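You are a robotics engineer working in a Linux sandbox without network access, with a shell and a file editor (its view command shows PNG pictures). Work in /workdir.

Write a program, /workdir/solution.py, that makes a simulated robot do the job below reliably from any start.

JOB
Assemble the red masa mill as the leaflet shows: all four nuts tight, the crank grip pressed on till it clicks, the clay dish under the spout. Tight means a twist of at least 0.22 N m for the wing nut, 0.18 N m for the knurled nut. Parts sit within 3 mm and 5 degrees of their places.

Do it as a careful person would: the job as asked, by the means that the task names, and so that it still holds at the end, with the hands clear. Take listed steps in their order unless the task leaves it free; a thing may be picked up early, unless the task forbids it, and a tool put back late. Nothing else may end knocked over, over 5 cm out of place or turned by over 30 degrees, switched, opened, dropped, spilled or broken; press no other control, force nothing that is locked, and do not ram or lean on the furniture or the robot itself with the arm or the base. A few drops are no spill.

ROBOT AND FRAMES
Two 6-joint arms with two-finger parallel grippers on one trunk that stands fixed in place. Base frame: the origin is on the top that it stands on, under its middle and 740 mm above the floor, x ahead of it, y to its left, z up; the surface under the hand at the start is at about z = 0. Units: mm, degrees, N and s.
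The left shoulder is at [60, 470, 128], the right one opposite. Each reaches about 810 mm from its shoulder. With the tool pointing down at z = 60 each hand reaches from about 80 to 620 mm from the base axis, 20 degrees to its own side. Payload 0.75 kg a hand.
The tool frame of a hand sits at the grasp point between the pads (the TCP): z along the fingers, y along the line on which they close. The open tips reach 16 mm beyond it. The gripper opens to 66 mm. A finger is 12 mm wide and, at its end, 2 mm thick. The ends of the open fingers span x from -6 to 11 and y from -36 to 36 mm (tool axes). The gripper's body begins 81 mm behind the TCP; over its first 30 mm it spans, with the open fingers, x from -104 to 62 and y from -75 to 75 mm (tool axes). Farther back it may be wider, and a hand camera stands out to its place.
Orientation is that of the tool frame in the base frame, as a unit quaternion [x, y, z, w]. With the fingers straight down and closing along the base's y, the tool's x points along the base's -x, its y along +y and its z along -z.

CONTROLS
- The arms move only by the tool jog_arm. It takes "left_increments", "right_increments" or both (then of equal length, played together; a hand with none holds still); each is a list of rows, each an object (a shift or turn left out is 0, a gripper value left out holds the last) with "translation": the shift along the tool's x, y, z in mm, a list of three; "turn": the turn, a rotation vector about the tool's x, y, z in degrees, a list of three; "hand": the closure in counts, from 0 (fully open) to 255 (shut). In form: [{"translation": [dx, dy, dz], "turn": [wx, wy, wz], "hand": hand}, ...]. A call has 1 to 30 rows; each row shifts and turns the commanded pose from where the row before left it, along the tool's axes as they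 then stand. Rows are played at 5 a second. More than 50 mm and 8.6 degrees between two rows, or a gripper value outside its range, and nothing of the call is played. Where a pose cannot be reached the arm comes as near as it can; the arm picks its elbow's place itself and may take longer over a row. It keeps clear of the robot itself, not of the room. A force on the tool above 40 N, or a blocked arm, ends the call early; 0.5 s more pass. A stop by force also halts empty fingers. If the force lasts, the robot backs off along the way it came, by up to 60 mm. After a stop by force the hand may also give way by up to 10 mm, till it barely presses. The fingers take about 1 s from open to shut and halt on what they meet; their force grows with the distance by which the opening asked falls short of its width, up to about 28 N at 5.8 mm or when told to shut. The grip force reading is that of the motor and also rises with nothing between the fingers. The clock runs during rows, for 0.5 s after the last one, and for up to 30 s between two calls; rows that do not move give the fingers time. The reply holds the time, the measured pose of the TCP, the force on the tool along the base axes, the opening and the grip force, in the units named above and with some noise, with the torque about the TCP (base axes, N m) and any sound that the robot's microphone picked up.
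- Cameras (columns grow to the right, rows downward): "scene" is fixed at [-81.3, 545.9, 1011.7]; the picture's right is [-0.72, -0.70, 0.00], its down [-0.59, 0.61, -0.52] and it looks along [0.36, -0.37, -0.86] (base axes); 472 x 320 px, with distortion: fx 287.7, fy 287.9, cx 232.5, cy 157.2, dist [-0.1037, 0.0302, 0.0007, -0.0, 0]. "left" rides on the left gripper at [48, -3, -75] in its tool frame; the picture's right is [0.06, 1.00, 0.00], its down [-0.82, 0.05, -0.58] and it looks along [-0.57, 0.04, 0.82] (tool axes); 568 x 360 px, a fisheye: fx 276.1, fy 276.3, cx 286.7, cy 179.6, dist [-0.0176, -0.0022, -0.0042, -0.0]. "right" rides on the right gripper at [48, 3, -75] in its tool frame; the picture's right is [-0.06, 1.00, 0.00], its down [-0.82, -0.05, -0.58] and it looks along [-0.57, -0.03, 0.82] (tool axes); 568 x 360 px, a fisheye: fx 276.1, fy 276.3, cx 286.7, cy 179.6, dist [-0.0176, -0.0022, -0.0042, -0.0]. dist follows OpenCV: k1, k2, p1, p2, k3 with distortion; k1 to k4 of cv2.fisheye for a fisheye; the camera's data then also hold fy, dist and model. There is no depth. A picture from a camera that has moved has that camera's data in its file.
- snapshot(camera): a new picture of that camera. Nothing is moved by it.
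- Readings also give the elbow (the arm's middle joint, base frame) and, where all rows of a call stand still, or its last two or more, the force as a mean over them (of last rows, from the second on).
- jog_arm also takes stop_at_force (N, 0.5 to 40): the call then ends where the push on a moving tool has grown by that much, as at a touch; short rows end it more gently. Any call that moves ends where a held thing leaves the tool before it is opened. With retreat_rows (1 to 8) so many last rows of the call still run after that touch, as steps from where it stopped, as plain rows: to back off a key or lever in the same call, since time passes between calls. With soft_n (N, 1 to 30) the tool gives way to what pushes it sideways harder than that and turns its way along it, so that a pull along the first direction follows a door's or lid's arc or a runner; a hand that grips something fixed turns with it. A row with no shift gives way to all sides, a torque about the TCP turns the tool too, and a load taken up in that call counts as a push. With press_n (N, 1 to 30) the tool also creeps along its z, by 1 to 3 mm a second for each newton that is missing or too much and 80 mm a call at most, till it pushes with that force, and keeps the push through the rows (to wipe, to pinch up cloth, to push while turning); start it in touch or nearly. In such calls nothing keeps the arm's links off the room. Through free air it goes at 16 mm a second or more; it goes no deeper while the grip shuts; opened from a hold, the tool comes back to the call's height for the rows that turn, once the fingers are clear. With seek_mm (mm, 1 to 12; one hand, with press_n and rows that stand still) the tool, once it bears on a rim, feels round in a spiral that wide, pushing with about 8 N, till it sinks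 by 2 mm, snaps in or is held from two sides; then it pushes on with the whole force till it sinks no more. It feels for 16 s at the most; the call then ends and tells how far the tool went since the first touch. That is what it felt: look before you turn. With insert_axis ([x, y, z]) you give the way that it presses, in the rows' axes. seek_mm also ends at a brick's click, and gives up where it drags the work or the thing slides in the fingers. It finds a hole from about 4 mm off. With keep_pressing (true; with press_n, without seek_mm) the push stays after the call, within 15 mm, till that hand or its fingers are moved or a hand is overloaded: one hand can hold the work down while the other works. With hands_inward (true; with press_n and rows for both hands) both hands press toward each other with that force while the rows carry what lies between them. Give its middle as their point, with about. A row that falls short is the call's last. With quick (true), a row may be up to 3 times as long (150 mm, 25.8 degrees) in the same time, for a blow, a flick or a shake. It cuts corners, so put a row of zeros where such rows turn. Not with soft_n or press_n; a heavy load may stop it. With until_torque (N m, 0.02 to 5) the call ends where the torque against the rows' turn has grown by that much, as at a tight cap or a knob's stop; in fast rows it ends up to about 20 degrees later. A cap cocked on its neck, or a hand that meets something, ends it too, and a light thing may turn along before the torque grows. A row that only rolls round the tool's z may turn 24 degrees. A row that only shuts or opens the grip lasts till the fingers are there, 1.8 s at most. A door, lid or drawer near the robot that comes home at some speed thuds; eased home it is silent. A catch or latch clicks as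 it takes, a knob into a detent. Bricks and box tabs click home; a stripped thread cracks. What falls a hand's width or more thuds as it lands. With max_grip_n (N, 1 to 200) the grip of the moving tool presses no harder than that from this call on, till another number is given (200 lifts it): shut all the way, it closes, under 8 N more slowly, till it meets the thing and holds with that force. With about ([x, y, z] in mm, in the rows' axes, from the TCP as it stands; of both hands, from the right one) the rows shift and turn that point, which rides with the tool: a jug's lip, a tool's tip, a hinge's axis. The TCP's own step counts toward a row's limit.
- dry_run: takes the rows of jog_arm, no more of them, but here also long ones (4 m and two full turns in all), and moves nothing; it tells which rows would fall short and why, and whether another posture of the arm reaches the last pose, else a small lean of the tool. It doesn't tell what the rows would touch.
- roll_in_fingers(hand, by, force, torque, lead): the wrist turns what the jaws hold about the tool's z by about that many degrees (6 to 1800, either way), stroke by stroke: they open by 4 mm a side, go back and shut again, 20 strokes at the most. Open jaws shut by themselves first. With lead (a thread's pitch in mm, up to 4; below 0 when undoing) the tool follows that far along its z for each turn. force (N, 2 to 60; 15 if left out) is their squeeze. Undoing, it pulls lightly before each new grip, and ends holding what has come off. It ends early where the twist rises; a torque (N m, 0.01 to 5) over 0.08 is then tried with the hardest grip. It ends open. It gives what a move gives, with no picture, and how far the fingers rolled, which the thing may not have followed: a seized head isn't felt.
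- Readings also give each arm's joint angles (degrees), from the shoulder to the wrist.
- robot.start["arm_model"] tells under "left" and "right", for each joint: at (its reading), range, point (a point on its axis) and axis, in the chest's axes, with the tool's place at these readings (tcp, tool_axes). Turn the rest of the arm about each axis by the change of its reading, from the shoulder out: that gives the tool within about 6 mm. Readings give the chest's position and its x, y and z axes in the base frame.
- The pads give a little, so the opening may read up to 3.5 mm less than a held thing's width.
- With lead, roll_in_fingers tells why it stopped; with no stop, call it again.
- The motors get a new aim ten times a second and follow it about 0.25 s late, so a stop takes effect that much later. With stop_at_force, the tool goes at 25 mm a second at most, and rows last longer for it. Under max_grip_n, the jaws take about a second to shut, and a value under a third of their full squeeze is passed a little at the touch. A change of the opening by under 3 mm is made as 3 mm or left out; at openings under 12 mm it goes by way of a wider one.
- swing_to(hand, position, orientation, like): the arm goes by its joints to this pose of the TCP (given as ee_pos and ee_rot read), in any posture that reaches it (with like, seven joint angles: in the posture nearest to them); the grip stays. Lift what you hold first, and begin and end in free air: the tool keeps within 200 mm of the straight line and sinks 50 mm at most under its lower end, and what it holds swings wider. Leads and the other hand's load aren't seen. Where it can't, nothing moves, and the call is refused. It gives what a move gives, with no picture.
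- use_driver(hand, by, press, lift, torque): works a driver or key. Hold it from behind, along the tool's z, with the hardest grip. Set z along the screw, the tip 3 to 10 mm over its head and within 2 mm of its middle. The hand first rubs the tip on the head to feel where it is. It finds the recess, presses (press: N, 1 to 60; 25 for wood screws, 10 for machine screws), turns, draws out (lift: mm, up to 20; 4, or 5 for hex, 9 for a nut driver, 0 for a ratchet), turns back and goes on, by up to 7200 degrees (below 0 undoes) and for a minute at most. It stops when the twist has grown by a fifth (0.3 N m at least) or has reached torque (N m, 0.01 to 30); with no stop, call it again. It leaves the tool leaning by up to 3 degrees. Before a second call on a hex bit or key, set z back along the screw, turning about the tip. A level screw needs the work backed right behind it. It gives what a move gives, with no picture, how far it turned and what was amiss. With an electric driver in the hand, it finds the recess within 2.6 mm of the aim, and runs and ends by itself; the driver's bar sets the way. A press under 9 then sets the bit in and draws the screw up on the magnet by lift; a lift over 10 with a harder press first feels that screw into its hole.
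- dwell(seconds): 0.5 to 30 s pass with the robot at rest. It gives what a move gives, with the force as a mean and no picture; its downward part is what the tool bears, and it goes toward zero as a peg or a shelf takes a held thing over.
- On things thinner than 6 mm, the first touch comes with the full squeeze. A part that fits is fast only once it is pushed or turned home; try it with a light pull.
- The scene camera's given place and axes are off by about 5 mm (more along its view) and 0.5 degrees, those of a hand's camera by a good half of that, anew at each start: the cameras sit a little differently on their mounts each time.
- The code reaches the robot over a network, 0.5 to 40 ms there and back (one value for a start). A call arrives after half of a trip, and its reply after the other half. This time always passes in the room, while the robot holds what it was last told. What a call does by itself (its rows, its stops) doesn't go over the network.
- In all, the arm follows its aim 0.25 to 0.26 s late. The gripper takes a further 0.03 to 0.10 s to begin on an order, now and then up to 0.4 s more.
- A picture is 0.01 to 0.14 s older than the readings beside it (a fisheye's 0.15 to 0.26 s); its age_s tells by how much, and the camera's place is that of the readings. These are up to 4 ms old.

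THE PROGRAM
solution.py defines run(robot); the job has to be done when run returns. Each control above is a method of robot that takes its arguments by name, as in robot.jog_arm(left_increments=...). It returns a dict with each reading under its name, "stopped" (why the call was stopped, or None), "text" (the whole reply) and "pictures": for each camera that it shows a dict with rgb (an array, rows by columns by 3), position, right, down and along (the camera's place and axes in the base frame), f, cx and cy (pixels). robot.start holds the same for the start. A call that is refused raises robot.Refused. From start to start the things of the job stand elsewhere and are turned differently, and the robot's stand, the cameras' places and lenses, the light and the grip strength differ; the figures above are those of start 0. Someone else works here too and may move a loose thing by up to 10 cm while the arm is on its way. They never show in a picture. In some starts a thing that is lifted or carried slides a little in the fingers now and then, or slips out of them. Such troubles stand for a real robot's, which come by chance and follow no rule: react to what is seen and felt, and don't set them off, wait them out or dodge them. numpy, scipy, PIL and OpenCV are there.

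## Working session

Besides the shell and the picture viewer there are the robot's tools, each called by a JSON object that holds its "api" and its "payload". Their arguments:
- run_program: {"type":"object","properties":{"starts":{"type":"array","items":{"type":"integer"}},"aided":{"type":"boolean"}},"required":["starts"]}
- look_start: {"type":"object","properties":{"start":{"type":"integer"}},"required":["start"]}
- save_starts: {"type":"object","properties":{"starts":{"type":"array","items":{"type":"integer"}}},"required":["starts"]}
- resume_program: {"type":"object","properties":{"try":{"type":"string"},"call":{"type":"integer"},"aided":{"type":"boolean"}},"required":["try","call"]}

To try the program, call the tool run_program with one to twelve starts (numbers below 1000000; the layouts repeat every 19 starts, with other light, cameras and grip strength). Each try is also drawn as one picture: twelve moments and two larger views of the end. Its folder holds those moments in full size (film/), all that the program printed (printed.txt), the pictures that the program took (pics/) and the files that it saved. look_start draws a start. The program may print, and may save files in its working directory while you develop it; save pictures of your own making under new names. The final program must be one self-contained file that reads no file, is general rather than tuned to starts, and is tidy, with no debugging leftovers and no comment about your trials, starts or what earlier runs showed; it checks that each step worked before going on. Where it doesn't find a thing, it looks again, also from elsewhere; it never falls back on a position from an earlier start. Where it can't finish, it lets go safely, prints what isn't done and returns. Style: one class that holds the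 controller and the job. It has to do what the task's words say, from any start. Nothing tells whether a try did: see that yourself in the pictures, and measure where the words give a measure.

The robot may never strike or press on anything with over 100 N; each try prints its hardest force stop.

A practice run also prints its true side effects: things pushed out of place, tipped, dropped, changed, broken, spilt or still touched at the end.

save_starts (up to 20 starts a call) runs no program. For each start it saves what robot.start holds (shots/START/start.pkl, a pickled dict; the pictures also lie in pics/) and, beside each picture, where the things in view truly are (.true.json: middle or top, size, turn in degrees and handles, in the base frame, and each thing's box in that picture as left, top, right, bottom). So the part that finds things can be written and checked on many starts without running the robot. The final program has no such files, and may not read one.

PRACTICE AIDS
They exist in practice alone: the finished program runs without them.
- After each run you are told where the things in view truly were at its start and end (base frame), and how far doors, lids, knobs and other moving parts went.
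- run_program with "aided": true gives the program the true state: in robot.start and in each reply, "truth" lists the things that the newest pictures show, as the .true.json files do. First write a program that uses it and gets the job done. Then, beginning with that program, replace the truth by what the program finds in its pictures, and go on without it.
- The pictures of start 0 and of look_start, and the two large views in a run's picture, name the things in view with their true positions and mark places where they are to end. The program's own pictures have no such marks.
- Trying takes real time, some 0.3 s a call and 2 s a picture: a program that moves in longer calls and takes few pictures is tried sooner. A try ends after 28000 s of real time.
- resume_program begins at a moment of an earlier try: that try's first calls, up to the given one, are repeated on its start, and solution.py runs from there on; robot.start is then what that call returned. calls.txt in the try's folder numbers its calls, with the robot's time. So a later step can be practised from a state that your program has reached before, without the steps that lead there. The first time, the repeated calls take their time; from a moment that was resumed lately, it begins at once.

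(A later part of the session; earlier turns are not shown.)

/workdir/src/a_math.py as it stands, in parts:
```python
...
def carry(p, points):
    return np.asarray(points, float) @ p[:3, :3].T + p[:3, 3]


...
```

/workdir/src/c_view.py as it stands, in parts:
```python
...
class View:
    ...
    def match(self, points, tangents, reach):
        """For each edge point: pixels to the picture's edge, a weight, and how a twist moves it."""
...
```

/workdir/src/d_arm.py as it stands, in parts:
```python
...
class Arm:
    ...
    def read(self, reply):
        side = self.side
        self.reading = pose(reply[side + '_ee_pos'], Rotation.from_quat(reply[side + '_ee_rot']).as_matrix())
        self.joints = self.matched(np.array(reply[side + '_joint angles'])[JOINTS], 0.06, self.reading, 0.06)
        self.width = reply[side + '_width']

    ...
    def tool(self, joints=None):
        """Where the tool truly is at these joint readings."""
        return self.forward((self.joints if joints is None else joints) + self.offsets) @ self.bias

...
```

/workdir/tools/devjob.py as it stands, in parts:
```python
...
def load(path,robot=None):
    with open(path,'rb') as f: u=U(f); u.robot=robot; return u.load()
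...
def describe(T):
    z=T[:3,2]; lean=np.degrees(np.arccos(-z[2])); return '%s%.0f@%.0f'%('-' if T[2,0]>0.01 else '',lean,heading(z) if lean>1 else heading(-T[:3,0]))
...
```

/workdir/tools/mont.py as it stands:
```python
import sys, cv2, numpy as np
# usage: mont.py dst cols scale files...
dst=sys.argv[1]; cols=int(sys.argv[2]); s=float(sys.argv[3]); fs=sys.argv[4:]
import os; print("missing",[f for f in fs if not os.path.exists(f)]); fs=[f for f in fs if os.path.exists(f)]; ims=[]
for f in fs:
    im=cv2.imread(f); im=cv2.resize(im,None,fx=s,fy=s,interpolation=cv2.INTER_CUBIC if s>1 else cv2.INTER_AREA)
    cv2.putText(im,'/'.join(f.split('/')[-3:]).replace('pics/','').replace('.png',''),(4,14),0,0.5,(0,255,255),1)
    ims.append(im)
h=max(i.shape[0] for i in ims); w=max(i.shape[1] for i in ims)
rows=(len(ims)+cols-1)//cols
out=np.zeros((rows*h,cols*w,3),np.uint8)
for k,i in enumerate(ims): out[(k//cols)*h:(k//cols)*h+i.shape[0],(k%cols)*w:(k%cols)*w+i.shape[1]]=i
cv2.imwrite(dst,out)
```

```bash
cd /workdir; cat src/d_arm.py; ls runs | tail -15; cat tools/o.sh
```

```text
# ----------------------------------------------------------------------------------------------
# One arm: its joints, its errors, its hand and the room that it takes.
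# ----------------------------------------------------------------------------------------------

JOINTS = [0, 1, 3, 4, 5, 6]
SAG = np.array([0, 2.8, 1.3, 3.0, 1.8, 0])                     # degrees by which a joint sags for each metre of lever
PLAY = np.array([0.12, 0.32, 0.42, 0.08, 0.2, 0.13])           # degrees by which friction holds an unloaded joint back
STIFFNESS = np.array([2.9, 3.6, 6.0, 1.5, 2.5, 0.28])          # N m for each degree that a joint lags
OPEN = 66.0
PINCH = pose((4.3, 0, 12))                                     # where the fingertips hold, in the tool frame
TIP = np.array([0.0, 0.0, 12.0])                               # the same place on the wrist's axis


def cross(a, b):
    (ax, ay, az), (bx, by, bz) = a.tolist(), b.tolist()
    return np.array([ay * bz - az * by, az * bx - ax * bz, ax * by - ay * bx])


def angle_about(axis, a, b):
    return np.degrees(np.arctan2(axis @ cross(a, b), a @ b - (a @ axis) * (b @ axis)))


def finger_edges(width):
    """The edges of the two fingers that stand out in the hand's own picture."""
    shape = Shape()
    for side in (1, -1):
        inner, outer = (np.array(corners) * (1, side, 1) + (0, side * width / 2, 0) for corners in (
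            [(8.3, 0, 16), (-0.7, -0.1, 16), (-23.2, 6.25, -45.8)], [(9.4, 2.5, 14.9), (17.5, 20.3, -25.8)]))
        shape.path(*inner).path(*outer)
    return shape


def finger_covers(width):
    """For each finger, a polygon that hides what the finger hides from the hand's own camera."""
    corners = np.array([(9.2, 0, 16), (-0.7, 0, 16), (-27, 7.3, -56), (10, 5, -80), (25, 90, -85), (31, 90, -42),
                        (22, 27, -34), (17.5, 20.3, -25.8), (9.2, 2, 16), (9.2, 0, 16)])
    polygon = np.vstack([np.linspace(a, b, 6) for a, b in zip(corners, corners[1:])])
    return [polygon * (1, side, 1) + (0, side * width / 2, 0) for side in (1, -1)]


def loft(*sections):
    """Corners of rectangles (z, least x, most x, least y, most y)."""
    return np.array([(x, y, z) for z, *span in sections for x in span[:2] for y in span[2:]], float)


FINGER = loft((16, -0.7, 9.3, 0, 2), (-26, -16, 21, 4.2, 19), (-50, -25, 28, 6.5, 27), (-81, -20, 20, 9, 27))
PALM = [loft((-81, -18, 20, -75, 75), (-104, -22, 22, -75, 75)),
        loft((-104, -28, 26, -34, 34), (-235, -32, 32, -34, 34)),
        loft((-78, 36, 60, -12, 12), (-104, 20, 62, -14, 14)),
        loft((-96, -105, -103, -23, 23), (-120, -113, -25, -23, 23), (-145, -70, -25, -23, 23))]


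@functools.lru_cache(maxsize=None)
def hand_shape(width):
    shape = Shape()
    for corners in [FINGER * (1, side, 1) + (0, side * width / 2, 0) for side in (1, -1)] + PALM:
        shape.solid(corners)
    return shape


@functools.lru_cache(maxsize=None)
def hand_cloud(width, step):
    points = hand_shape(width).cloud(step)
    return np.vstack([points[points[:, 2] > -83], hand_shape(width).cloud(2 * step)])


class Arm:
    """Kinematics from the robot's arm model, with the joint and camera errors found so far."""

    def __init__(self, side, start):
        model, chest = start['arm_model'][side], np.round(start['chest position'])
        self.side = side
        self.zero = np.array(model['at'])[JOINTS]
        self.limits = np.array(model['range'])[JOINTS]
        self.limits[[0, 2], 1] = 76, 150    # beyond these the robot refuses, to keep the arm off its own body
        self.points = np.array(model['point'])[JOINTS] + chest
        self.axes = unit(np.array(model['axis'])[JOINTS])
        along = self.axes[5] * np.sign(self.axes[5] @ model['tool_axes'][2])
        across = unit(np.cross(along, model['tool_axes'][0]))
        self.rest = pose(model['tcp'] + chest, np.transpose([np.cross(across, along), across, along]))
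        self.shoulder = self.points[1]
        self.offsets, self.bias = np.zeros(6), np.eye(4)
        self.read(start)
        self.aim, self.sag, self.load = self.joints, np.zeros(6), None
        self.given_mount = inverse(self.rest) @ camera_pose(start['pictures'][side])
        self.mount = self.given_mount

    def read(self, reply):
        side = self.side
        self.reading = pose(reply[side + '_ee_pos'], Rotation.from_quat(reply[side + '_ee_rot']).as_matrix())
        self.joints = self.matched(np.array(reply[side + '_joint angles'])[JOINTS], 0.06, self.reading, 0.06)
        self.width = reply[side + '_width']

    def matched(self, joints, joint_error, reading, turn_error):
        """The joints that agree best with both their own rough readings and that of the tool."""
        tool = self.forward(joints)
        moves = adjoint(inverse(tool)) @ self.twists(joints)
        weight = np.linalg.inv(spread(0.1, 0.1, 0.1, turn_error, turn_error, turn_error))
        return joints + np.linalg.solve(moves.T @ weight @ moves + np.eye(6) / joint_error ** 2,
                                        moves.T @ weight @ to_twist(inverse(tool) @ reading))

    def chain(self, joints):
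        frames = [np.eye(4)]
        for point, axis, angle in zip(self.points, self.axes, (joints - self.zero) * DEG):
            turn = rotation(axis * angle)
            frames.append(frames[-1] @ pose(point - turn @ point, turn))
        return frames

    def forward(self, joints):
        return self.chain(joints)[-1] @ self.rest

    def twists(self, joints):
        """Columns: the twist of the tool in the base frame for a degree of each joint."""
        columns = []
        for frame, point, axis in zip(self.chain(joints), self.points, self.axes):
            axis = frame[:3, :3] @ axis
            columns.append([*cross(carry(frame, point), axis), *axis])
        return np.transpose(columns) * DEG

    def solve(self, target):
        """The joints for a tool pose, with the elbow up; None where the wrist is out of reach."""
        axes, upper, fore = self.axes, self.points[2] - self.shoulder, self.points[4] - self.points[2]
        wrist = carry(target @ inverse(self.rest), self.points[4]) - self.shoulder
        bend = (wrist @ wrist - upper @ upper - fore @ fore) / (2 * np.linalg.norm(upper) * np.linalg.norm(fore))
        if abs(bend) >= 1:
            return None
        turns = np.zeros(6)
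        turns[2] = np.degrees(np.arccos(bend)) - angle_about(axes[2], upper, fore)
        turns[0] = angle_about(axes[0], upper + fore, wrist)
        waist, elbow = rotation(axes[0] * turns[0] * DEG), rotation(axes[2] * turns[2] * DEG)
        turns[1] = angle_about(axes[1], upper + elbow @ fore, waist.T @ wrist)
        hand = (waist @ rotation(axes[1] * turns[1] * DEG) @ elbow).T @ target[:3, :3]
        pitch = np.degrees(np.arccos(np.clip(unit(fore) @ hand[:, 2], -1, 1)))
        turns[4] = pitch - angle_about(axes[4], fore, self.rest[:3, 2])
        pitched = rotation(axes[4] * turns[4] * DEG) @ self.rest[:3, :3]
        turns[3] = angle_about(axes[3], pitched[:, 2], hand[:, 2])
        turns[5] = angle_about(axes[5], self.rest[:3, 0], self.rest[:3, :3] @ pitched.T
                               @ rotation(-axes[3] * turns[3] * DEG) @ hand[:, 0])
        return wrap(self.zero + turns)

    def tool(self, joints=None):
        """Where the tool truly is at these joint readings."""
        return self.forward((self.joints if joints is None else joints) + self.offsets) @ self.bias

    def joints_for(self, tool, margin=2.0):
        """The joint readings at which the tool is truly at this pose; None unless well within reach."""
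        joints = self.solve(tool @ inverse(self.bias))
        if joints is None:
            return None
        joints = joints - self.offsets
        inside = (joints > self.limits[:, 0] + margin) & (joints < self.limits[:, 1] - margin)
        return joints if inside.all() and joints[2] > 18 + margin and joints[4] > 10 + margin else None

    def levers(self, joints, points):
        """Rows: how far a degree of each joint moves a point."""
        twists = self.twists(joints).T
        return twists[:, :3] + np.cross(twists[:, 3:], points)

    def lags(self, joints):
        """By how many degrees each joint sags, and by how many friction holds it back."""
        tool = self.forward(joints)
        wrist = carry(tool @ inverse(self.rest), self.points[4])
        levers = self.levers(joints, [wrist] * 3 + [tool[:3, 3]] * 3)[:, 2] / DEG / 1000
        return SAG * levers + self.sag, PLAY + (0, 1.6, 0, 0, 0, 0) * abs(levers)

    def lead_for(self, force, point):
        """By how much the aims have to lead the joints to push with a force at a point."""
        return self.levers(self.joints, point) @ force / DEG / 1000 / STIFFNESS

    def links(self, joints):
        """Points along the middle of the forearm and the upper arm."""
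        frames = self.chain(joints + self.offsets)
        elbow, wrist = carry(frames[2], self.points[2]), carry(frames[4], self.points[4])
        return np.vstack([np.linspace(wrist, elbow, 16), np.linspace(elbow, self.shoulder, 16)])

    def cloud(self, joints):
        """Points on and around the whole arm."""
        ball = unit(list(itertools.product((-1, 0, 1), repeat=3)))
        links = np.vstack([self.links(joints), np.linspace(self.shoulder, self.shoulder * (1, 1, 0), 6)])
        hand = carry(self.tool(joints), hand_cloud(round(self.width), 10))
        return np.vstack([(hand[:, None] + 14 * ball[::2]).reshape(-1, 3), (links[:, None] + 50 * ball).reshape(-1, 3)])
059_start5
059_start6
059_start7
059_start8
059_start9
060_start19
060_start21
060_start22
060_start23
060_start25
060_start26
060_start27
060_start28
060_start29
060_start30
#!/bin/bash
# compact view of out.txt
grep -v " ck \|VERDICT\|Not done" /workdir/runs/$1/out.txt | sed -e 's/  */ /g; s/\[ /[/g; s/ \]/]/g; s/\.0\b//g; s/moves/mv/' | cut -c1-${2:-120}
```

```bash
cd /workdir; tools/o.sh 060_start26 150 | tail -22; grep -n "" runs/060_start26/log.txt | sed -n '/gasket/,$p' | awk 'NR>8 && NR<60' | cut -c1-220
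```

```text
[181 324s] inspect [-0. -0. -0. 0. -0. -0.] [([396, 90], [81, 105], -153, 0)]
[181 324s] worm [357. -200.] l 2.7 45@-64 -> 45@-18 drop 0 
[205 363s] gate 97 mv 4 [0.6 -0. 91.5 0. 0. -0.3]
[219 382s] gate 32 mv 12 28>26 [1.2 0.3 26. 0.1 0. -0.2]
[221 385s] down -2 [0.9 0.7 -0.4 0.1 0.2 -0.2] [1.3, -0.7, 0]
[225 387s] ratings [68 63 17]
[225 387s] inspect [0.1 -0.1 0.1 0. 0.1 -0.1] [([395, 91], [105, 139], -66, 0)]
[225 387s] gasket [259. 488.] l 4.9 -20@165 -> -20@60 drop 8 
Trouble: the left arm stopped: stopped in row 4 (left hand): the held thing left the tool; the commanded pose is now the measured one
[250 436s] RECOVER {'put_back': False} [(0, 'gasket'), (65.9, None)]
[255 441s] FIND gasket
Trouble: the gasket is nowhere to be seen
[280 481s] RECOVER {'put_back': True} [(65.9, None), (65.9, None)]
[284 485s] FIND gasket
Trouble: the gasket is nowhere to be seen
[308 522s] RECOVER {'put_back': False} [(65.9, None), (65.9, None)]
[312 527s] FIND gasket
Trouble: the gasket is nowhere to be seen
[336 564s] RECOVER {'put_back': True} [(65.9, None), (65.9, None)]
[340 569s] FIND gasket
Trouble: the gasket is nowhere to be seen
[364 606s] RECOVER {'giving_up': True} [(65.9, None), (65.9, None)]
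60:[43 82s] fit 41 r bronze bush OK sup 0.72 n 63 sur 1.7 d [-0.7  0.6 -1.3  0.   0.  -0. ] dist 340
61:[43 82s] fit 39 r nylon bush OK sup 0.85 n 39 sur 0.4 d [ 1.  -0.5 -0.2 -0.  -0.  -0. ] dist 303
62:[43 82s] fit 41 r nylon bush OK sup 0.77 n 60 sur 0.7 d [-0.5  0.3 -0.7 -0.  -0.  -0. ] dist 318
63:[43 82s] fit 5 r nylon bush OK sup 0.83 n 60 sur 1.3 d [ 0.5  0.1  0.7 -0.  -0.  -0. ] dist 343
64:[43 82s] fit 13 r block OK sup 0.70 n 193 sur 0.7 d [ 0.5 -0.5  0.4  0.4  0.1 -1.2] dist 339
65:[43 82s] fit 24 l block OK sup 0.66 n 159 sur 1.7 d [ 0.3 -0.4  2.4 -0.1  0.  -0.2] dist 523
66:[43 82s] fit 34 l block OK sup 0.68 n 167 sur 1.6 d [-0.2  0.2 -1.1 -0.1 -0.  -0.1] dist 542
67:[43 82s] fit 13 r spindle OK sup 0.45 n 141 sur 1.0 d [ 3.1 -0.3  0.3 -0.   0.  -1. ] dist 332
68:[43 82s] fit 24 l spindle OK sup 0.76 n 79 sur 1.2 d [-0.1 -1.1  0.8 -0.1 -0.   0.2] dist 521
69:[43 82s] fit 34 l spindle OK sup 0.75 n 41 sur 0.2 d [-0.  -0.1  0.  -0.  -0.  -0.4] dist 540
70:[43 82s] fit 13 r washer OK sup 0.74 n 46 sur 0.5 d [1.5 0.1 0.  0.  0.  0. ] dist 307
71:[43 82s] fit 24 l washer OK sup 0.59 n 39 sur 0.8 d [ 0.2 -0.3  1.2 -0.  -0.  -0. ] dist 466
72:[43 82s] fit 34 l washer OK sup 0.70 n 39 sur 0.4 d [-0.1  0.  -0.3  0.   0.  -0. ] dist 492
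73:[43 82s] fit 28 l upper plate OK sup 0.63 n 320 sur 0.6 d [ 0.  -1.   1.5  0.1 -0.  -0.7] dist 323
74:[43 82s] fit 20 l upper plate OK sup 0.68 n 360 sur 2.8 d [-0.8  1.2  1.3  0.3  0.1 -0. ] dist 341
75:[43 82s] fit 26 l upper plate OK sup 0.58 n 214 sur 1.1 d [ 0.2 -0.3 -0.8 -0.  -0.   0.1] dist 378
76:[43 82s] fit 16 l hopper OK sup 0.52 n 296 sur 0.4 d [ 0.1 -0.2 -1.5 -0.1  0.2 -0. ] dist 349
77:[43 82s] fit 20 l hopper OK sup 0.51 n 227 sur 1.1 d [-0.6  0.2  1.3  0.1  0.   0. ] dist 410
78:[43 82s] fit 18 l hopper OK sup 0.48 n 279 sur 1.0 d [ 0.1  0.  -0.5  0.  -0.4 -0.1] dist 419
79:[43 82s] fit 22 l grinding plate REJ sup 0.33 n 186 sur -1.0 d [-0.4 -0.1  0.5 -0.   0.   0.6] dist 347
80:[43 82s] fit 18 l grinding plate OK sup 0.49 n 131 sur 0.3 d [-0.5  0.8  0.2  0.   0.   0.8] dist 383
81:[43 82s] fit 37 r grinding plate OK sup 0.64 n 158 sur 1.8 d [ 1.3  0.3  2.5 -0.   0.   0. ] dist 535
82:[43 82s] fit 24 l wiper OK sup 0.63 n 198 sur 0.5 d [-0.5  1.3  0.   0.   0.1  0.2] dist 342
83:[43 82s] fit 32 l wiper OK sup 0.52 n 243 sur 1.0 d [-0.2 -0.5  0.4  0.   0.  -0.1] dist 351
84:[43 82s] fit 22 l wiper OK sup 0.50 n 214 sur 0.5 d [-0.1 -0.1  0.5  0.  -0.  -0. ] dist 364
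85:[43 82s] fit 9 r crank OK sup 0.59 n 168 sur 0.2 d [0.2 0.4 0.6 0.  0.1 0.2] dist 355
86:[43 82s] fit 37 r crank OK sup 0.54 n 71 sur 0.8 d [-0.5 -0.1  0.1  0.   0.1  0. ] dist 375
87:[43 82s] fit 7 r crank OK sup 0.55 n 171 sur 0.8 d [ 0.1 -0.   0.2  0.  -0.2  0.2] dist 395
88:[43 82s] fit 37 r crank grip OK sup 0.69 n 58 sur 0.3 d [-0.5  0.8 -0.2  0.   0.  -0. ] dist 372
89:[43 82s] fit 9 r crank grip OK sup 0.48 n 52 sur 0.7 d [-0.4 -0.4 -0.1  0.  -0.   0. ] dist 383
90:[43 82s] fit 7 r crank grip OK sup 0.67 n 54 sur 0.4 d [ 0.  -0.2 -0.1 -0.  -0.  -0. ] dist 402
91:[43 82s] fit 34 l knurled nut OK sup 0.81 n 32 sur 0.5 d [ 1.5  0.4 -0.3 -0.   0.   0. ] dist 345
92:[43 82s] fit 24 l knurled nut OK sup 0.62 n 44 sur 0.4 d [-0.2 -0.3 -0.6 -0.  -0.  -0. ] dist 359
93:[43 82s] fit 32 l knurled nut hidden
94:[43 82s] fit 7 r worm OK sup 0.62 n 46 sur 0.2 d [-0.1  0.5 -0.2  0.   0.   0.3] dist 321
95:[43 82s] fit 11 r worm OK sup 0.64 n 18 sur 0.3 d [-0.   0.2  0.2 -0.  -0.  -0.3] dist 358
96:[43 82s] fit 5 r worm OK sup 0.73 n 42 sur 0.5 d [ 0.3 -0.1 -0.4  0.   0.   0.1] dist 381
97:[43 82s] fit 24 l wing nut OK sup 0.55 n 62 sur 0.2 d [ 0.4  0.3  0.1 -0.   0.   0.4] dist 355
98:[43 82s] fit 26 l wing nut OK sup 0.59 n 56 sur 0.8 d [-0.5 -0.1  0.   0.  -0.  -0. ] dist 389
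99:[43 82s] fit 7 r wing nut OK sup 0.58 n 52 sur 0.5 d [-0.   0.4 -0.2  0.  -0.   0.3] dist 397
100:[43 82s] fit 7 r wing nut OK sup 0.41 n 58 sur 0.4 d [ 0.4 -1.   0.1  0.  -0.   0.7] dist 321
101:[43 82s] fit 41 r wing nut REJ sup 0.32 n 61 sur -1.0 d [ 0.1  0.4 -0.6 -0.   0.  -0.2] dist 334
102:[43 82s] fit 5 r wing nut OK sup 0.36 n 60 sur 0.4 d [ 0.3 -0.  -0.1 -0.   0.   0.7] dist 364
103:[43 82s] fit 5 r wing nut OK sup 0.61 n 63 sur 0.6 d [ 1.3 -0.3  0.1 -0.  -0.   1.6] dist 342
104:[43 82s] fit 7 r wing nut OK sup 0.57 n 54 sur 0.5 d [ 0.1  0.1  0.3 -0.   0.   0.8] dist 368
105:[43 82s] fit 39 r wing nut OK sup 0.53 n 51 sur 0.2 d [ 0.   0.1 -0.  -0.   0.   0. ] dist 378
106:[43 82s] # ck 01 call 43 cpu 52 real 96
107:[43 82s] # bronze bush [306. -73.] l 2.2 10@-60 -> 10@-15 drop 0.0 
108:[47 122s] fit 47 l bronze bush OK sup 0.66 n 136 sur 0.4 d [ 0.9  0.   0.8 -0.1 -0.  -0. ] dist 159
109:[54 131s] fit 54 l bronze bush OK sup 0.78 n 150 sur 1.3 d [ 0.4 -0.8  0.5 -2.4 -1.4 -0. ] dist 118
110:[54 131s] held 30.7 [ 0.1 -0.1  0.3 -1.8 -1.3  0.3]
```

```bash
cd /workdir; cat > tools/mv.py <<'E'
exec(open('/workdir/tools/devjob.py').read())
import sys
run=sys.argv[1]; a,b=int(sys.argv[2]),int(sys.argv[3]); ck=sys.argv[4]
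s=load(f'/workdir/runs/{run}/ck_{ck}.pkl'); M=pickle.load(open(f'/workdir/runs/{run}/moves.pkl','rb'))
for m in M:
    if a<=m[0]<=b:
        arm=s.left if m[1]=='left' else s.right
        g=carry(arm.tool(m[5]),PINCH[:3,3]); r=carry(arm.tool(m[8]),PINCH[:3,3]); q=carry(arm.tool(m[2]),PINCH[:3,3])
        print(m[0],m[1][0],'from',q.round(1),'goal',g.round(1),'miss',(r-g).round(1),describe(arm.tool(m[8])),m[10],np.array(m[11]))
E
python tools/mv.py 060_start23 78 96 03; grep -n "" runs/060_start23/log.txt | grep -E "\[(7[5-9]|8[0-9]|9[0-9]|10[0-9]) " | cut -c1-200
```

```text
78 l from [392.9  93.2  69.9] goal [399.4  95.2  86.5] miss [0.4 0.1 1.7] -22@-162 None [-5.1  3.5 -1. ]
81 l from [399.9  94.9  88.4] goal [310.4 402.1 277.3] miss [-0.9  0.5  0.9] 20@-15 None [2.7 0.4 2.1]
84 r from [324.2  37.8 199.5] goal [ 193.1 -281.9  108.9] miss [ 1.1 -0.   0.7] 55@-151 None [1.6 3.6 0. ]
86 r from [ 193.9 -280.1  109.8] goal [ 174.4 -293.2   94.1] miss [ 1.3 -1.5 -0.2] 55@-153 None [ 2.2  2.6 -0.5]
87 r from [ 175.8 -294.6   94. ] goal [ 174.4 -293.2   94.1] miss [ 0.4 -0.7  0. ] 55@-153 None [ 2.7  2.3 -1.4]
88 r from [ 174.9 -293.9   94.1] goal [ 164.9 -299.8   86.3] miss [ 0.1 -1.1 -0.1] 55@-153 None [ 2.3  2.7 -0.2]
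89 r from [ 165.  -300.9   86.3] goal [ 164.9 -299.8   86.3] miss [-0.2 -0.3  0.3] 55@-153 None [ 0.7  0.4 -2.1]
91 r from [ 164.9 -299.7   86.3] goal [ 164.9 -299.8  110.3] miss [ 0.3 -0.2 -1.2] 55@-152 spindle [-0.5 -0.5 -4.6]
94 r from [ 165.  -298.1  109. ] goal [390.6  92.8 167.5] miss [-2.1 -0.8 -3.7] 57@31 spindle [-0.4 -1.7 -1.2]
96 l from [308.1 402.3 278.1] goal [329.9 169.7 247.2] miss [-0.6  0.3  0.5] 35@-48 None [-1.8  2.6 -0.7]
124:[75 169s]   lower -2.0 [-1.1 -1.   6.4  0.3  0.6  0.2] -> [-0.9 -0.4  4.8  0.2  0.5  0. ] [-2.6  5.  10.1]
125:[75 169s]   rub 1 4.7 -> 4.8 trim [ 0.4  0.4 -1.4]
126:[76 170s]   lower 3.8 [-0.9 -0.4  4.8  0.2  0.5  0. ] -> [-0.1 -0.8  4.8  0.   0.2  0.1] [-4.4  4.2 -0.3]
127:[76 170s] #  down -2 5>5 [-0.1 -0.8  4.8  0.   0.2  0.1] [-4.4, 4.2, -0.3]
128:[80 171s] fit 79 l mill REJ sup 0.23 n 495 sur -1.0 d [ 0.3 -0.1 -1.  -0.1  0.1  0.2] dist 184
129:[80 171s] fit 80 r mill OK sup 0.63 n 636 sur 0.9 d [ 0.2 -0.2  0.5  0.1 -0.1  0.1] dist 306
130:[80 171s] #  ratings [68 68 44]
131:[80 171s] #  inspect [0. 0. 0. 0. 0. 0.] [([395.0, 90.0], [49.0, 71.0], 100.0, 0)]
132:[80 171s] # ck 02 call 80 cpu 55 real 189
133:[80 171s] # spindle [ 164. -298.] r 6.7 55@-151 -> 55@28 drop 0.0 
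134:[85 186s] fit 85 r spindle OK sup 0.65 n 251 sur 1.1 d [ 2.3  2.4  0.6 -0.1 -0.2 -1.7] dist 179
135:[92 194s] fit 92 r spindle OK sup 0.41 n 262 sur 2.1 d [ 0.3  1.5 -2.2  3.4  0.1 -3.1] dist 138
136:[92 194s] held 11.3 [ 0.2 -0.5 -1.6  2.7  0.2 -2.9]
137:[98 209s] fit 97 r mill OK sup 0.61 n 455 sur 2.0 d [-1.3 -1.2 -0.6 -0.  -0.   0. ] dist 204
138:[98 209s] fit 98 l mill OK sup 0.62 n 407 sur 1.0 d [ 0.3 -1.3 -0.2 -0.2  0.1 -0.1] dist 345
139:[98 209s] fit 97 r spindle OK sup 0.34 n 253 sur 1.7 d [-1.2  1.1 -0.3  0.2  0.5  0.9] dist 138
140:[98 209s] fit 98 l spindle REJ sup 0.07 n 194 sur -1.0 d [-0.1  2.7 -0.6 -0.3 -0.   0.1] dist 278
141:[107 217s] fit 106 r mill OK sup 0.59 n 451 sur 0.7 d [-0.5 -0.4  0.1  0.  -0.  -0. ] dist 199
142:[107 217s] fit 107 l mill OK sup 0.64 n 381 sur 1.0 d [ 0.3 -0.1 -0.6 -0.1  0.1 -0. ] dist 345
143:[107 217s] fit 106 r spindle REJ sup 0.33 n 259 sur -1.0 d [-0.7  0.2 -0.1  0.8  0.4  0.2] dist 138
144:[107 217s] fit 107 l spindle REJ sup 0.08 n 190 sur -1.0 d [-0.1  2.7 -0.4 -0.9 -0.2  0.1] dist 280
145:[107 217s] fit 106 r spindle OK sup 0.42 n 254 sur 2.1 d [-0.5  1.8 -3.   8.  -0.   1.9] dist 139
146:[107 217s] fit 107 l spindle REJ sup 0.14 n 210 sur -1.0 d [-0.1  3.   0.   1.6  0.  -1.4] dist 281
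```

```bash
cd /workdir; ls runs/060_start23/fits | sed -n '/008[0-9]/p;/009[0-9]/p'; ls runs/060_start23/pics | sed -n 40,70p; python tools/mont.py v/m.png 2 1.3 runs/060_start23/fits/0085_spindle.jpg runs/060_start23/fits/0092_spindle.jpg; grep -n "gasket" runs/060_start26/log.txt | tail -22 | head -14 | cut -c1-200;  grep -E "^\[(23[5-9]|24[0-9]|25[0-2]) " runs/060_start26/log.txt | cut -c1-250
```

```text
0080_mill.jpg
0085_spindle.jpg
0092_spindle.jpg
0097_mill.jpg
0097_spindle.jpg
0098_mill.jpg
0098_spindle.jpg
051_right.png
054_right.json
054_right.png
056_right.json
056_right.png
062_left.json
062_left.png
069_left.json
069_left.png
074_left.json
074_left.png
075_right.json
075_right.png
078_left.json
078_left.png
079_right.json
079_right.png
099_left.json
099_left.png
100_right.json
100_right.png
106_right.json
106_right.png
113_right.json
113_right.png
119_right.json
119_right.png
120_left.json
120_left.png
129_right.json
129_right.png
missing []
52:[43 82s] fit 18 l gasket OK sup 0.79 n 272 sur 0.1 d [ 0.2  0.3 -0.3  0.   0.1 -0. ] dist 327
53:[43 82s] fit 5 r gasket OK sup 0.64 n 236 sur 1.5 d [ 0.4  0.2  2.  -0.2  0.2 -0. ] dist 674
54:[43 82s] fit 43 r gasket OK sup 0.59 n 253 sur 1.4 d [-0.2  0.2  1.1  0.2  0.1 -0. ] dist 733
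268:[225 387s] # gasket [259. 488.] l 4.9 -20@165 -> -20@60 drop 8.0 
269:[229 405s] fit 229 l gasket OK sup 0.74 n 370 sur 1.1 d [ 0.3 -0.1 -2.5 -0.1 -0.1 -0. ] dist 160
270:[235 412s] fit 235 l gasket OK sup 0.75 n 367 sur 2.5 d [ 3.2 -1.3 -1.7  0.5 -0.8 -0. ] dist 128
274:[239 421s] fit 238 l gasket OK sup 0.57 n 367 sur 0.6 d [ 0.1  0.1 -0.9  0.3  0.3  0. ] dist 128
275:[239 421s] fit 239 r gasket OK sup 0.78 n 292 sur 2.8 d [ 0.5 -1.   0.8 -0.3  1.2 -0. ] dist 230
287:[250 436s] #  RECOVER {'put_back': False} [(0.0, 'gasket'), (65.9, None)]
290:[255 441s] #  FIND gasket
294:[284 485s] #  FIND gasket
298:[312 527s] #  FIND gasket
302:[340 569s] #  FIND gasket
[235 412s] fit 235 l gasket OK sup 0.75 n 367 sur 2.5 d [ 3.2 -1.3 -1.7  0.5 -0.8 -0. ] dist 128
[235 412s] held 7.1 [ 3.  -1.5 -1.6  0.2 -0.7  0.3]
[239 421s] fit 238 l mill OK sup 0.63 n 362 sur 0.6 d [ 0.1  0.4  0.  -0.   0.   0.1] dist 363
[239 421s] fit 239 r mill OK sup 0.57 n 562 sur 0.8 d [-0.6  0.4 -0.1  0.2  0.2  0.1] dist 332
[239 421s] fit 238 l gasket OK sup 0.57 n 367 sur 0.6 d [ 0.1  0.1 -0.9  0.3  0.3  0. ] dist 128
[239 421s] fit 239 r gasket OK sup 0.78 n 292 sur 2.8 d [ 0.5 -1.   0.8 -0.3  1.2 -0. ] dist 230
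[240 423s]   lower 145.9 [ -0.2   0.3 159.6   0.1   1.   -0. ] -> [  0.6   1.3 145.5  -0.2   0.2  -0. ] [ 2.9 -6.7  2.7]
[241 425s]   lower 132.1 [  0.6   1.3 145.5  -0.2   0.2  -0. ] -> [  0.7   0.7 130.8  -0.2   0.1  -0.1] [ 3.8 -4.9  1.5]
[242 426s]   lower 118.3 [  0.7   0.7 130.8  -0.2   0.1  -0.1] -> [  0.8   1.5 116.2  -0.1   0.   -0.1] [ 4.4 -5.5  1.5]
[243 427s]   lower 104.5 [  0.8   1.5 116.2  -0.1   0.   -0.1] -> [  0.5   0.6 103.3  -0.1   0.   -0.1] [ 3.8 -5.6  1.4]
[244 429s]   lower 90.7 [  0.5   0.6 103.3  -0.1   0.   -0.1] -> [ 1.   0.8 89.  -0.1 -0.  -0.1] [ 3.1 -6.   0.8]
[245 430s]   lower 76.9 [ 1.   0.8 89.  -0.1 -0.  -0.1] -> [ 0.8  0.6 76.7 -0.1 -0.1 -0. ] [ 3.2 -6.   2. ]
[246 431s]   lower 63.1 [ 0.8  0.6 76.7 -0.1 -0.1 -0. ] -> [-0.   0.7 66.   0.1  0.1  0. ] [ 1.7 -4.5  0.1]
[247 433s]   lower 49.4 [-0.   0.7 66.   0.1  0.1  0. ] -> [ 0.6  0.5 50.  -0.   0.  -0.1] [-0.3 -0.6  1.6]
[248 434s]   lower 35.6 [ 0.6  0.5 50.  -0.   0.  -0.1] -> [ 0.7  0.3 36.3 -0.1  0.1 -0.2] [ 0.1 -0.7  1. ]
[249 436s] jog_arm stopped in row 4 (left hand): the held thing left the tool; the commanded pose is now the measured one {"left joints allow a turn about the tool's z of": [110.0, -230.0]} left joints allow a turn about the tool's z of: [110.0, -230
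[250 436s] swing_to None {} 
[250 436s] #  RECOVER {'put_back': False} [(0.0, 'gasket'), (65.9, None)]
[251 437s] swing_to None {} 
```

View /workdir/v/m.png

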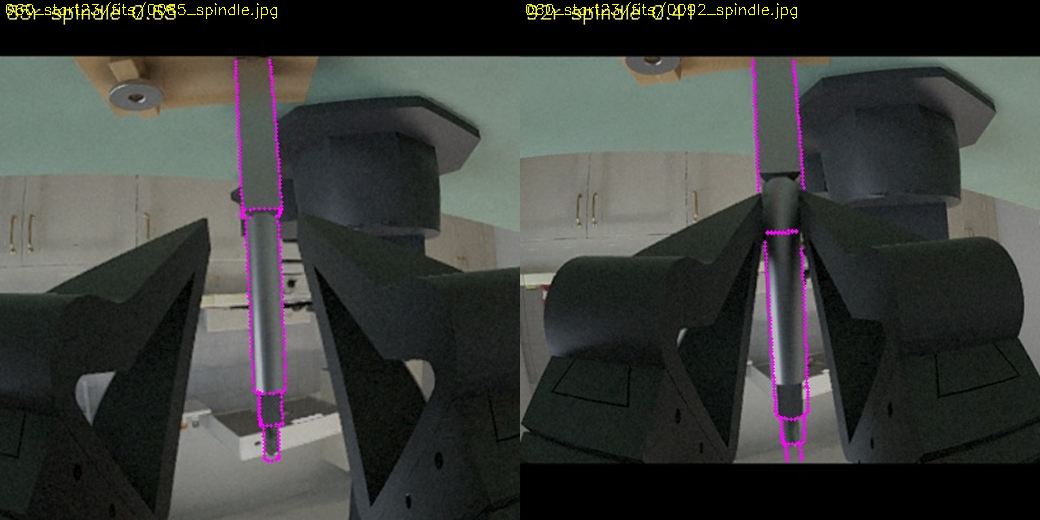

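```bash
cd /workdir; sed -n 95,232p src/c_view.py; cat > tools/st.py <<'E'
import glob,re,collections,numpy as np
D=collections.defaultdict(list); G=collections.defaultdict(list)
for f in sorted(glob.glob('/workdir/runs/060*/out.txt')+glob.glob('/workdir/runs/05[5-8]*/out.txt')):
    part=None
    for l in open(f):
        m=re.match(r'\[\d+ \d+s\] ([a-z ]+?) \[.*\] [lr] ',l)
        if m: part=m.group(1)
        m=re.match(r'\[\d+ \d+s\]  down (\S+) (.*?)\[(.*?)\]',l)
        if m and part: D[part].append(round(float(m.group(3).split()[2])-float(m.group(1))))
        m=re.match(r'\[\d+ \d+s\]  gate (\S+) moves (\d+) (.*?)\[(.*?)\]',l)
        if m and part: G[part,m.group(1)].append('%d/%.0f'%(len(m.group(3).split()),float(m.group(1))-float(m.group(4).split()[2])))
for k,v in D.items(): print(k,sorted(v))
for k,v in G.items(): print(k,' '.join(v))
E
python tools/st.py
```

```text
        polygon = np.round(self.project(points)).astype(np.int32)
        cv2.fillPoly(self.open, [polygon], 0)
        cv2.polylines(self.open, [polygon], True, 0, 4)

    def blot(self, points):
        """Leaves out what lies behind a dense cloud of points in the camera's frame."""
        columns, rows = np.round(self.project(points[self.shows(points)])).astype(int).T
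        dots = np.zeros_like(self.open)
        dots[rows, columns] = 1
        self.open &= 1 - cv2.erode(cv2.dilate(dots, np.ones((9, 9))), np.ones((7, 7)))

    @functools.lru_cache(maxsize=4)
    def directions(self, blur):
        """Edge strength with its doubled angle as two channels, so that clutter averages out."""
        return cv2.GaussianBlur(doubled_edges(*self.slopes()) * self.open[..., None], (0, 0), blur)

    def visible(self, shape, place, others=()):
        """The points and tangents of a shape's edges that this picture would show."""
        eye = inverse(place)[:3, 3]
        points, tangents = shape.outline(eye, np.clip(np.linalg.norm(eye) / 110, 0.7, 4.0))
        seen = self.shows(carry(place, points))
        seen[seen] = ~shape.hides(points[seen], eye)
        for other, its_place in others:
            into = inverse(its_place)
            seen[seen] = ~other.hides(carry(into @ place, points[seen]), into[:3, 3])
        return points[seen], tangents[seen]

    def normals(self, points, tangents):
        pixels = self.project(points)
        along = unit(self.project(points + 0.1 * tangents) - pixels)
        return pixels, np.stack([-along[..., 1], along[..., 0]], -1)

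    def match(self, points, tangents, reach):
        """For each edge point: pixels to the picture's edge, a weight, and how a twist moves it."""
        pixels, normal = self.normals(points, tangents)
        steps = np.arange(-reach, reach + 0.01, 0.5)
        grid = pixels[:, None] + steps[None, :, None] * normal[:, None]
        x, y = (self.at(slope, grid, cv2.INTER_CUBIC) for slope in self.slopes())
        across = np.linalg.norm(x * normal[:, None, :1] + y * normal[:, None, 1:], axis=2)
        along = np.linalg.norm(x * normal[:, None, 1:] - y * normal[:, None, :1], axis=2)
        strength = np.maximum(across - along, 0) * self.at(self.open, grid, cv2.INTER_NEAREST)
        strength = (strength ** 2 / (strength ** 2 + 0.04 ** 2))[:, 1:-1]
        strength *= (across[:, 1:-1] >= across[:, :-2]) & (across[:, 1:-1] > across[:, 2:])
        best, each = (strength * np.exp(-2 * (steps[1:-1] / reach) ** 2)).argmax(1), np.arange(len(points))
        before, top, after = (across[each, best + i] for i in range(3))
        weight = strength[each, best]
        gap = (steps[best + 1] + 0.25 * (before - after) / np.minimum(before - 2 * top + after, -1e-9)) * (weight > 0)
        moves = ((self.project(points[:, None] + 0.05 * np.eye(3)) - pixels[:, None]) * normal[:, None]).sum(2) / 0.05
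        return gap, weight, np.c_[moves, np.cross(points, moves)]

    def refine(self, points, tangents, place, expected, doubt, reaches):
        """Draws the edges onto the picture's, held back by the expected place and the doubt about it.

        The shape may be a little wider or taller than its model, so its size in the picture counts for less."""
        hold = np.linalg.inv(doubt)
        for reach in reaches:
            gap, weight, moves = self.match(carry(place, points), tangents @ place[:3, :3].T, reach)
            moves = moves @ adjoint(place)
            trust = weight / (1 + (4 * gap / reach) ** 2) ** 2
            information, pull = moves.T @ (moves * trust[:, None]), moves.T @ (trust * gap)
            step = np.linalg.solve(information + hold, pull - hold @ to_twist(inverse(expected) @ place))
            place = place @ from_twist(step)
        gap = gap - moves @ step
        outward = np.clip((points - points.mean(0)) / (points.std(0) + 0.5), -1.5, 1.5) * moves[:, :3]
        moves = np.c_[moves, outward[:, :2].sum(1), outward[:, 2]]
        trust = trust / (1 + len(points) / 200)
        information, pull = moves.T @ (moves * trust[:, None]), moves.T @ (trust * gap)
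        swelling = information[:6, 6:] @ np.linalg.inv(information[6:, 6:] + np.diag((0.15 + points.std(0)[1:] / 200) ** -2))
        return Fit(place, information[:6, :6] - swelling @ information[6:, :6], pull[:6] - swelling @ pull[6:],
                   np.mean(weight * np.exp(-0.5 * (gap / 0.7) ** 2)), points)

    def guesses(self, points, tangents, expected, doubt, keep):
        """The likeliest of many places drawn within the doubt, and how many pixels they may be off."""
        thin = slice(None, None, max(1, len(points) // 150))
        points, tangents, root = points[thin], tangents[thin], np.linalg.cholesky(doubt)
        pixels, normal = self.normals(carry(expected, points), tangents @ expected[:3, :3].T)
        moves = np.array([self.project(carry(expected @ from_twist(0.01 * twist), points)) - pixels for twist in root.T]) / 0.01
        scatter = np.sqrt((moves ** 2).sum((0, 2)).mean())
        if scatter < 1.5:
            return [], 4
        draws = np.random.default_rng(0).normal(0, 1.3, (int(np.clip(40 * scatter ** 2, 300, 8000)), 6))
        blur = 1.0 if scatter < 8 else 2.0
        field = self.at(self.directions(blur), pixels + np.tensordot(draws, moves, 1))
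        doubled = np.c_[normal[:, 0] ** 2 - normal[:, 1] ** 2, 2 * normal[:, 0] * normal[:, 1]]
        score = (field * doubled).sum(2).mean(1) - 0.002 * (draws ** 2).sum(1)
        return [expected @ from_twist(root @ draws[i]) for i in np.argsort(-score)[:keep]], 4 + 2 * blur

    def fit(self, shape, expected, doubt, others=(), keep=4):
        """Finds a shape near its expected place in the camera's frame; None if too little of it shows."""
        points, tangents = self.visible(shape, expected, others)
        if len(points) < 12:
            return None
        doubt = doubt + spread(0.2, 0.2, 0.2, 0.1, 0.1, 0.1)
        starts, reach = self.guesses(points, tangents, expected, doubt, keep)
        best = max((self.refine(points, tangents, start, expected, doubt, (reach, reach, 4, 4, 3))
                    for start in [expected] + starts), key=lambda fit: fit.support)
        points, tangents = self.visible(shape, best.place, others)
        return self.refine(points, tangents, best.place, expected, doubt, (3, 3, 2.5)) if len(points) >= 12 else None


class Belief:
    """A Kalman filter over attributes of the arms and things: poses, or the six offsets of an arm."""

    def __init__(self, unknowns):
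        self.slots = {unknown: slice(6 * i, 6 * i + 6) for i, unknown in enumerate(unknowns)}
        self.covariance = np.zeros((6 * len(unknowns),) * 2)

    def reset(self, unknown, doubt):
        slot = self.slots[unknown]
        self.covariance[slot] = self.covariance[:, slot] = 0
        self.covariance[slot, slot] = doubt

    def loosen(self, unknown, doubt):
        self.covariance[self.slots[unknown], self.slots[unknown]] += doubt

    def dependence(self, terms):
        matrix = np.zeros((6, len(self.covariance)))
        for unknown, block in terms:
            matrix[:, self.slots[unknown]] += block
        return matrix

    def doubt(self, dependence):
        return dependence @ self.covariance @ dependence.T

    def surprise(self, dependence, information, pull):
        """By how many standard deviations this evidence would move what it is about."""
        doubt = self.doubt(dependence)
        weights = np.linalg.solve(np.eye(6) + information @ doubt, pull)
        return np.sqrt(max(weights @ doubt @ weights, 0))

    def update(self, dependence, information, pull):
        gain = self.covariance @ dependence.T @ np.linalg.inv(np.eye(6) + information @ self.doubt(dependence))
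        steps, covariance = gain @ pull, self.covariance - gain @ information @ dependence @ self.covariance
        self.covariance = (covariance + covariance.T) / 2
        for (owner, name), slot in self.slots.items():
            if steps[slot].any():
                value = getattr(owner, name)
                setattr(owner, name, value + steps[slot] if value.ndim == 1 else value @ from_twist(steps[slot]))
bronze bush [2, 2, 2, 2, 2, 3, 3, 3, 3, 3, 3, 3, 4, 4, 4, 4, 4, 5, 7, 7, 11]
spindle [4, 4, 4, 4, 4, 4, 4, 4, 4, 4, 4, 4, 5, 5, 5, 5, 6, 12]
wiper [-1, 0, 0, 0, 0, 0, 0, 1, 1, 1, 1, 1, 1, 1, 2, 2, 2]
grinding plate [2, 2, 2, 2, 2, 2, 2, 2, 2, 3, 3, 3, 3, 3, 3, 5, 7]
worm [0, 1, 1, 1, 1, 1, 2, 2, 2, 2, 2, 2, 2, 2, 2, 3, 4]
gasket [-1, -1, 0, 0, 0, 0, 0, 0, 0, 1, 1, 1, 1, 1, 2, 3]
upper plate [2, 2, 3, 3, 3, 3, 3, 3, 3, 3, 3, 3, 3, 4, 5, 6]
wing nut [1, 1, 2, 2, 2, 2, 2, 2, 2, 2, 2, 2, 2, 2, 2, 2, 2, 2, 2, 2, 2, 2, 2, 2, 2, 2, 2, 2, 2, 2, 2, 2, 2, 3, 3, 3, 3, 3, 3, 3, 3, 3, 3, 4, 4, 6]
hopper [1, 2, 2, 2, 2, 2, 2, 2, 3, 3, 3, 3, 3]
bridge [2, 2, 3, 3, 3, 3, 3, 3, 3, 3, 3, 5, 13]
nylon bush [1, 1, 1, 1, 2, 2, 2, 2, 3, 3, 4, 5]
crank [0, 0, 0, 0, 1, 1, 1, 1, 1, 1, 2, 2]
washer [-2, -1, 0, 0, 0, 1, 1, 2, 2, 2, 2, 3]
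knurled nut [2, 2, 2, 2, 2, 2, 3, 3, 3, 3, 4, 5]
crank grip [-3, -1, -1, 0, 0, 0, 0, 1, 1, 1, 1, 1, 1, 2, 2, 2, 2, 2]
('bronze bush', '12') 0/7 0/7 0/6 1/5 0/7 0/6 0/7 0/8 1/6 0/6 0/7 0/4 8/3 0/7 1/5 0/6 0/5 0/7 0/6 0/6 1/6
('spindle', '21.5') 0/6 0/4 0/6 0/7 0/11 0/11 0/7 0/8 0/8 1/7 0/5 0/7 0/6 12/-3 0/8 0/6 0/8 0/5 1/6
('wiper', '139') 0/6 0/6 0/6 0/6 0/7 0/7 0/6 0/7 0/6 0/9 0/6 0/7 0/6 0/8 0/7 0/6 0/4
('wiper', '74') 0/7 0/8 0/6 0/7 0/5 0/9 0/7 0/5 0/6 0/7 0/6 0/8 0/4 0/8 0/7 0/7 0/6
('grinding plate', '121') 0/7 0/6 0/6 0/8 0/6 0/11 0/6 0/6 0/6 0/8 0/6 0/8 0/8 0/7 0/5 0/7 0/7
('grinding plate', '56') 0/5 0/5 0/6 0/7 0/4 0/4 0/7 0/8 0/6 0/6 0/7 0/6 0/6 0/7 0/4 0/6 0/4
('worm', '97') 0/7 0/8 0/6 0/4 0/8 0/5 0/6 0/7 0/4 0/4 0/7 0/7 0/6 0/6 0/7 0/7 0/5
('worm', '32') 0/7 0/5 0/5 0/6 0/5 0/5 0/7 0/6 1/8 1/5 0/7 0/7 1/5 1/6 0/6 0/6 0/6
('upper plate', '45') 0/4 0/4 0/8 0/6 0/9 0/8 0/6 0/6 0/8 0/8 1/4 0/5 0/6 0/6 2/6 0/7
('upper plate', '22') 0/4 0/5 0/6 0/5 0/6 0/7 0/9 0/6 1/5 0/7 1/8 0/6 0/5 0/6 0/6 0/6
('wing nut', '12') 1/4 1/6 1/6 1/5 1/6 1/6 1/5 1/7 1/6 1/5 1/5 1/6 1/5 1/5 1/6 1/4 1/6 1/6 1/4 1/6 1/6 1/4 1/6 1/6 1/5 4/4 1/6 5/2
('hopper', '20') 0/7 0/6 1/9 1/7 0/8 0/6 0/5 0/7 0/5 0/8 0/7 1/6 0/7
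('bridge', '18') 1/6 1/8 0/3 0/10 0/10 0/7 0/6 0/8 1/5 0/10 0/6 1/4 0/8
('nylon bush', '34.7') 0/7 0/7 0/6 0/5 0/6 0/6 0/7 0/6 0/6 0/5 0/7 0/6
('nylon bush', '21.3') 0/6 0/6 0/5 0/5 0/6 0/7 0/7 0/5 0/6 0/6 0/8 0/6
('nylon bush', '14') 0/7 0/4 1/6 0/6 1/6 1/6 0/6 0/8 1/6 7/8 0/7 1/5
('crank', '26.3') 0/8 0/8 0/7 0/8 0/5 0/9 0/6 0/8 0/8 0/9 0/10 0/6
('crank', '10.7') 0/7 0/6 0/6 0/10 0/7 0/5 0/5 0/6 1/10 0/9 0/10 0/6
('washer', '12.3') 12/9 0/6 0/10 1/10 1/5 0/5 0/6 1/5 0/4 0/6 0/5 0/7
('knurled nut', '9.3') 12/2 1/5 1/4 1/5 1/5 1/4 1/5 1/3 8/3 12/-6 7/3 12/3 12/-1 12/3
('crank grip', '20.6') 0/7 1/6 0/8 0/3 0/8 0/4 0/7 0/4 0/5
('wing nut', '11.7') 0/5 0/6 1/6 0/5 0/5 0/6 1/5 1/5 0/5 1/6 1/5 2/5 0/4 0/4 0/5 1/5 0/4 1/6
```

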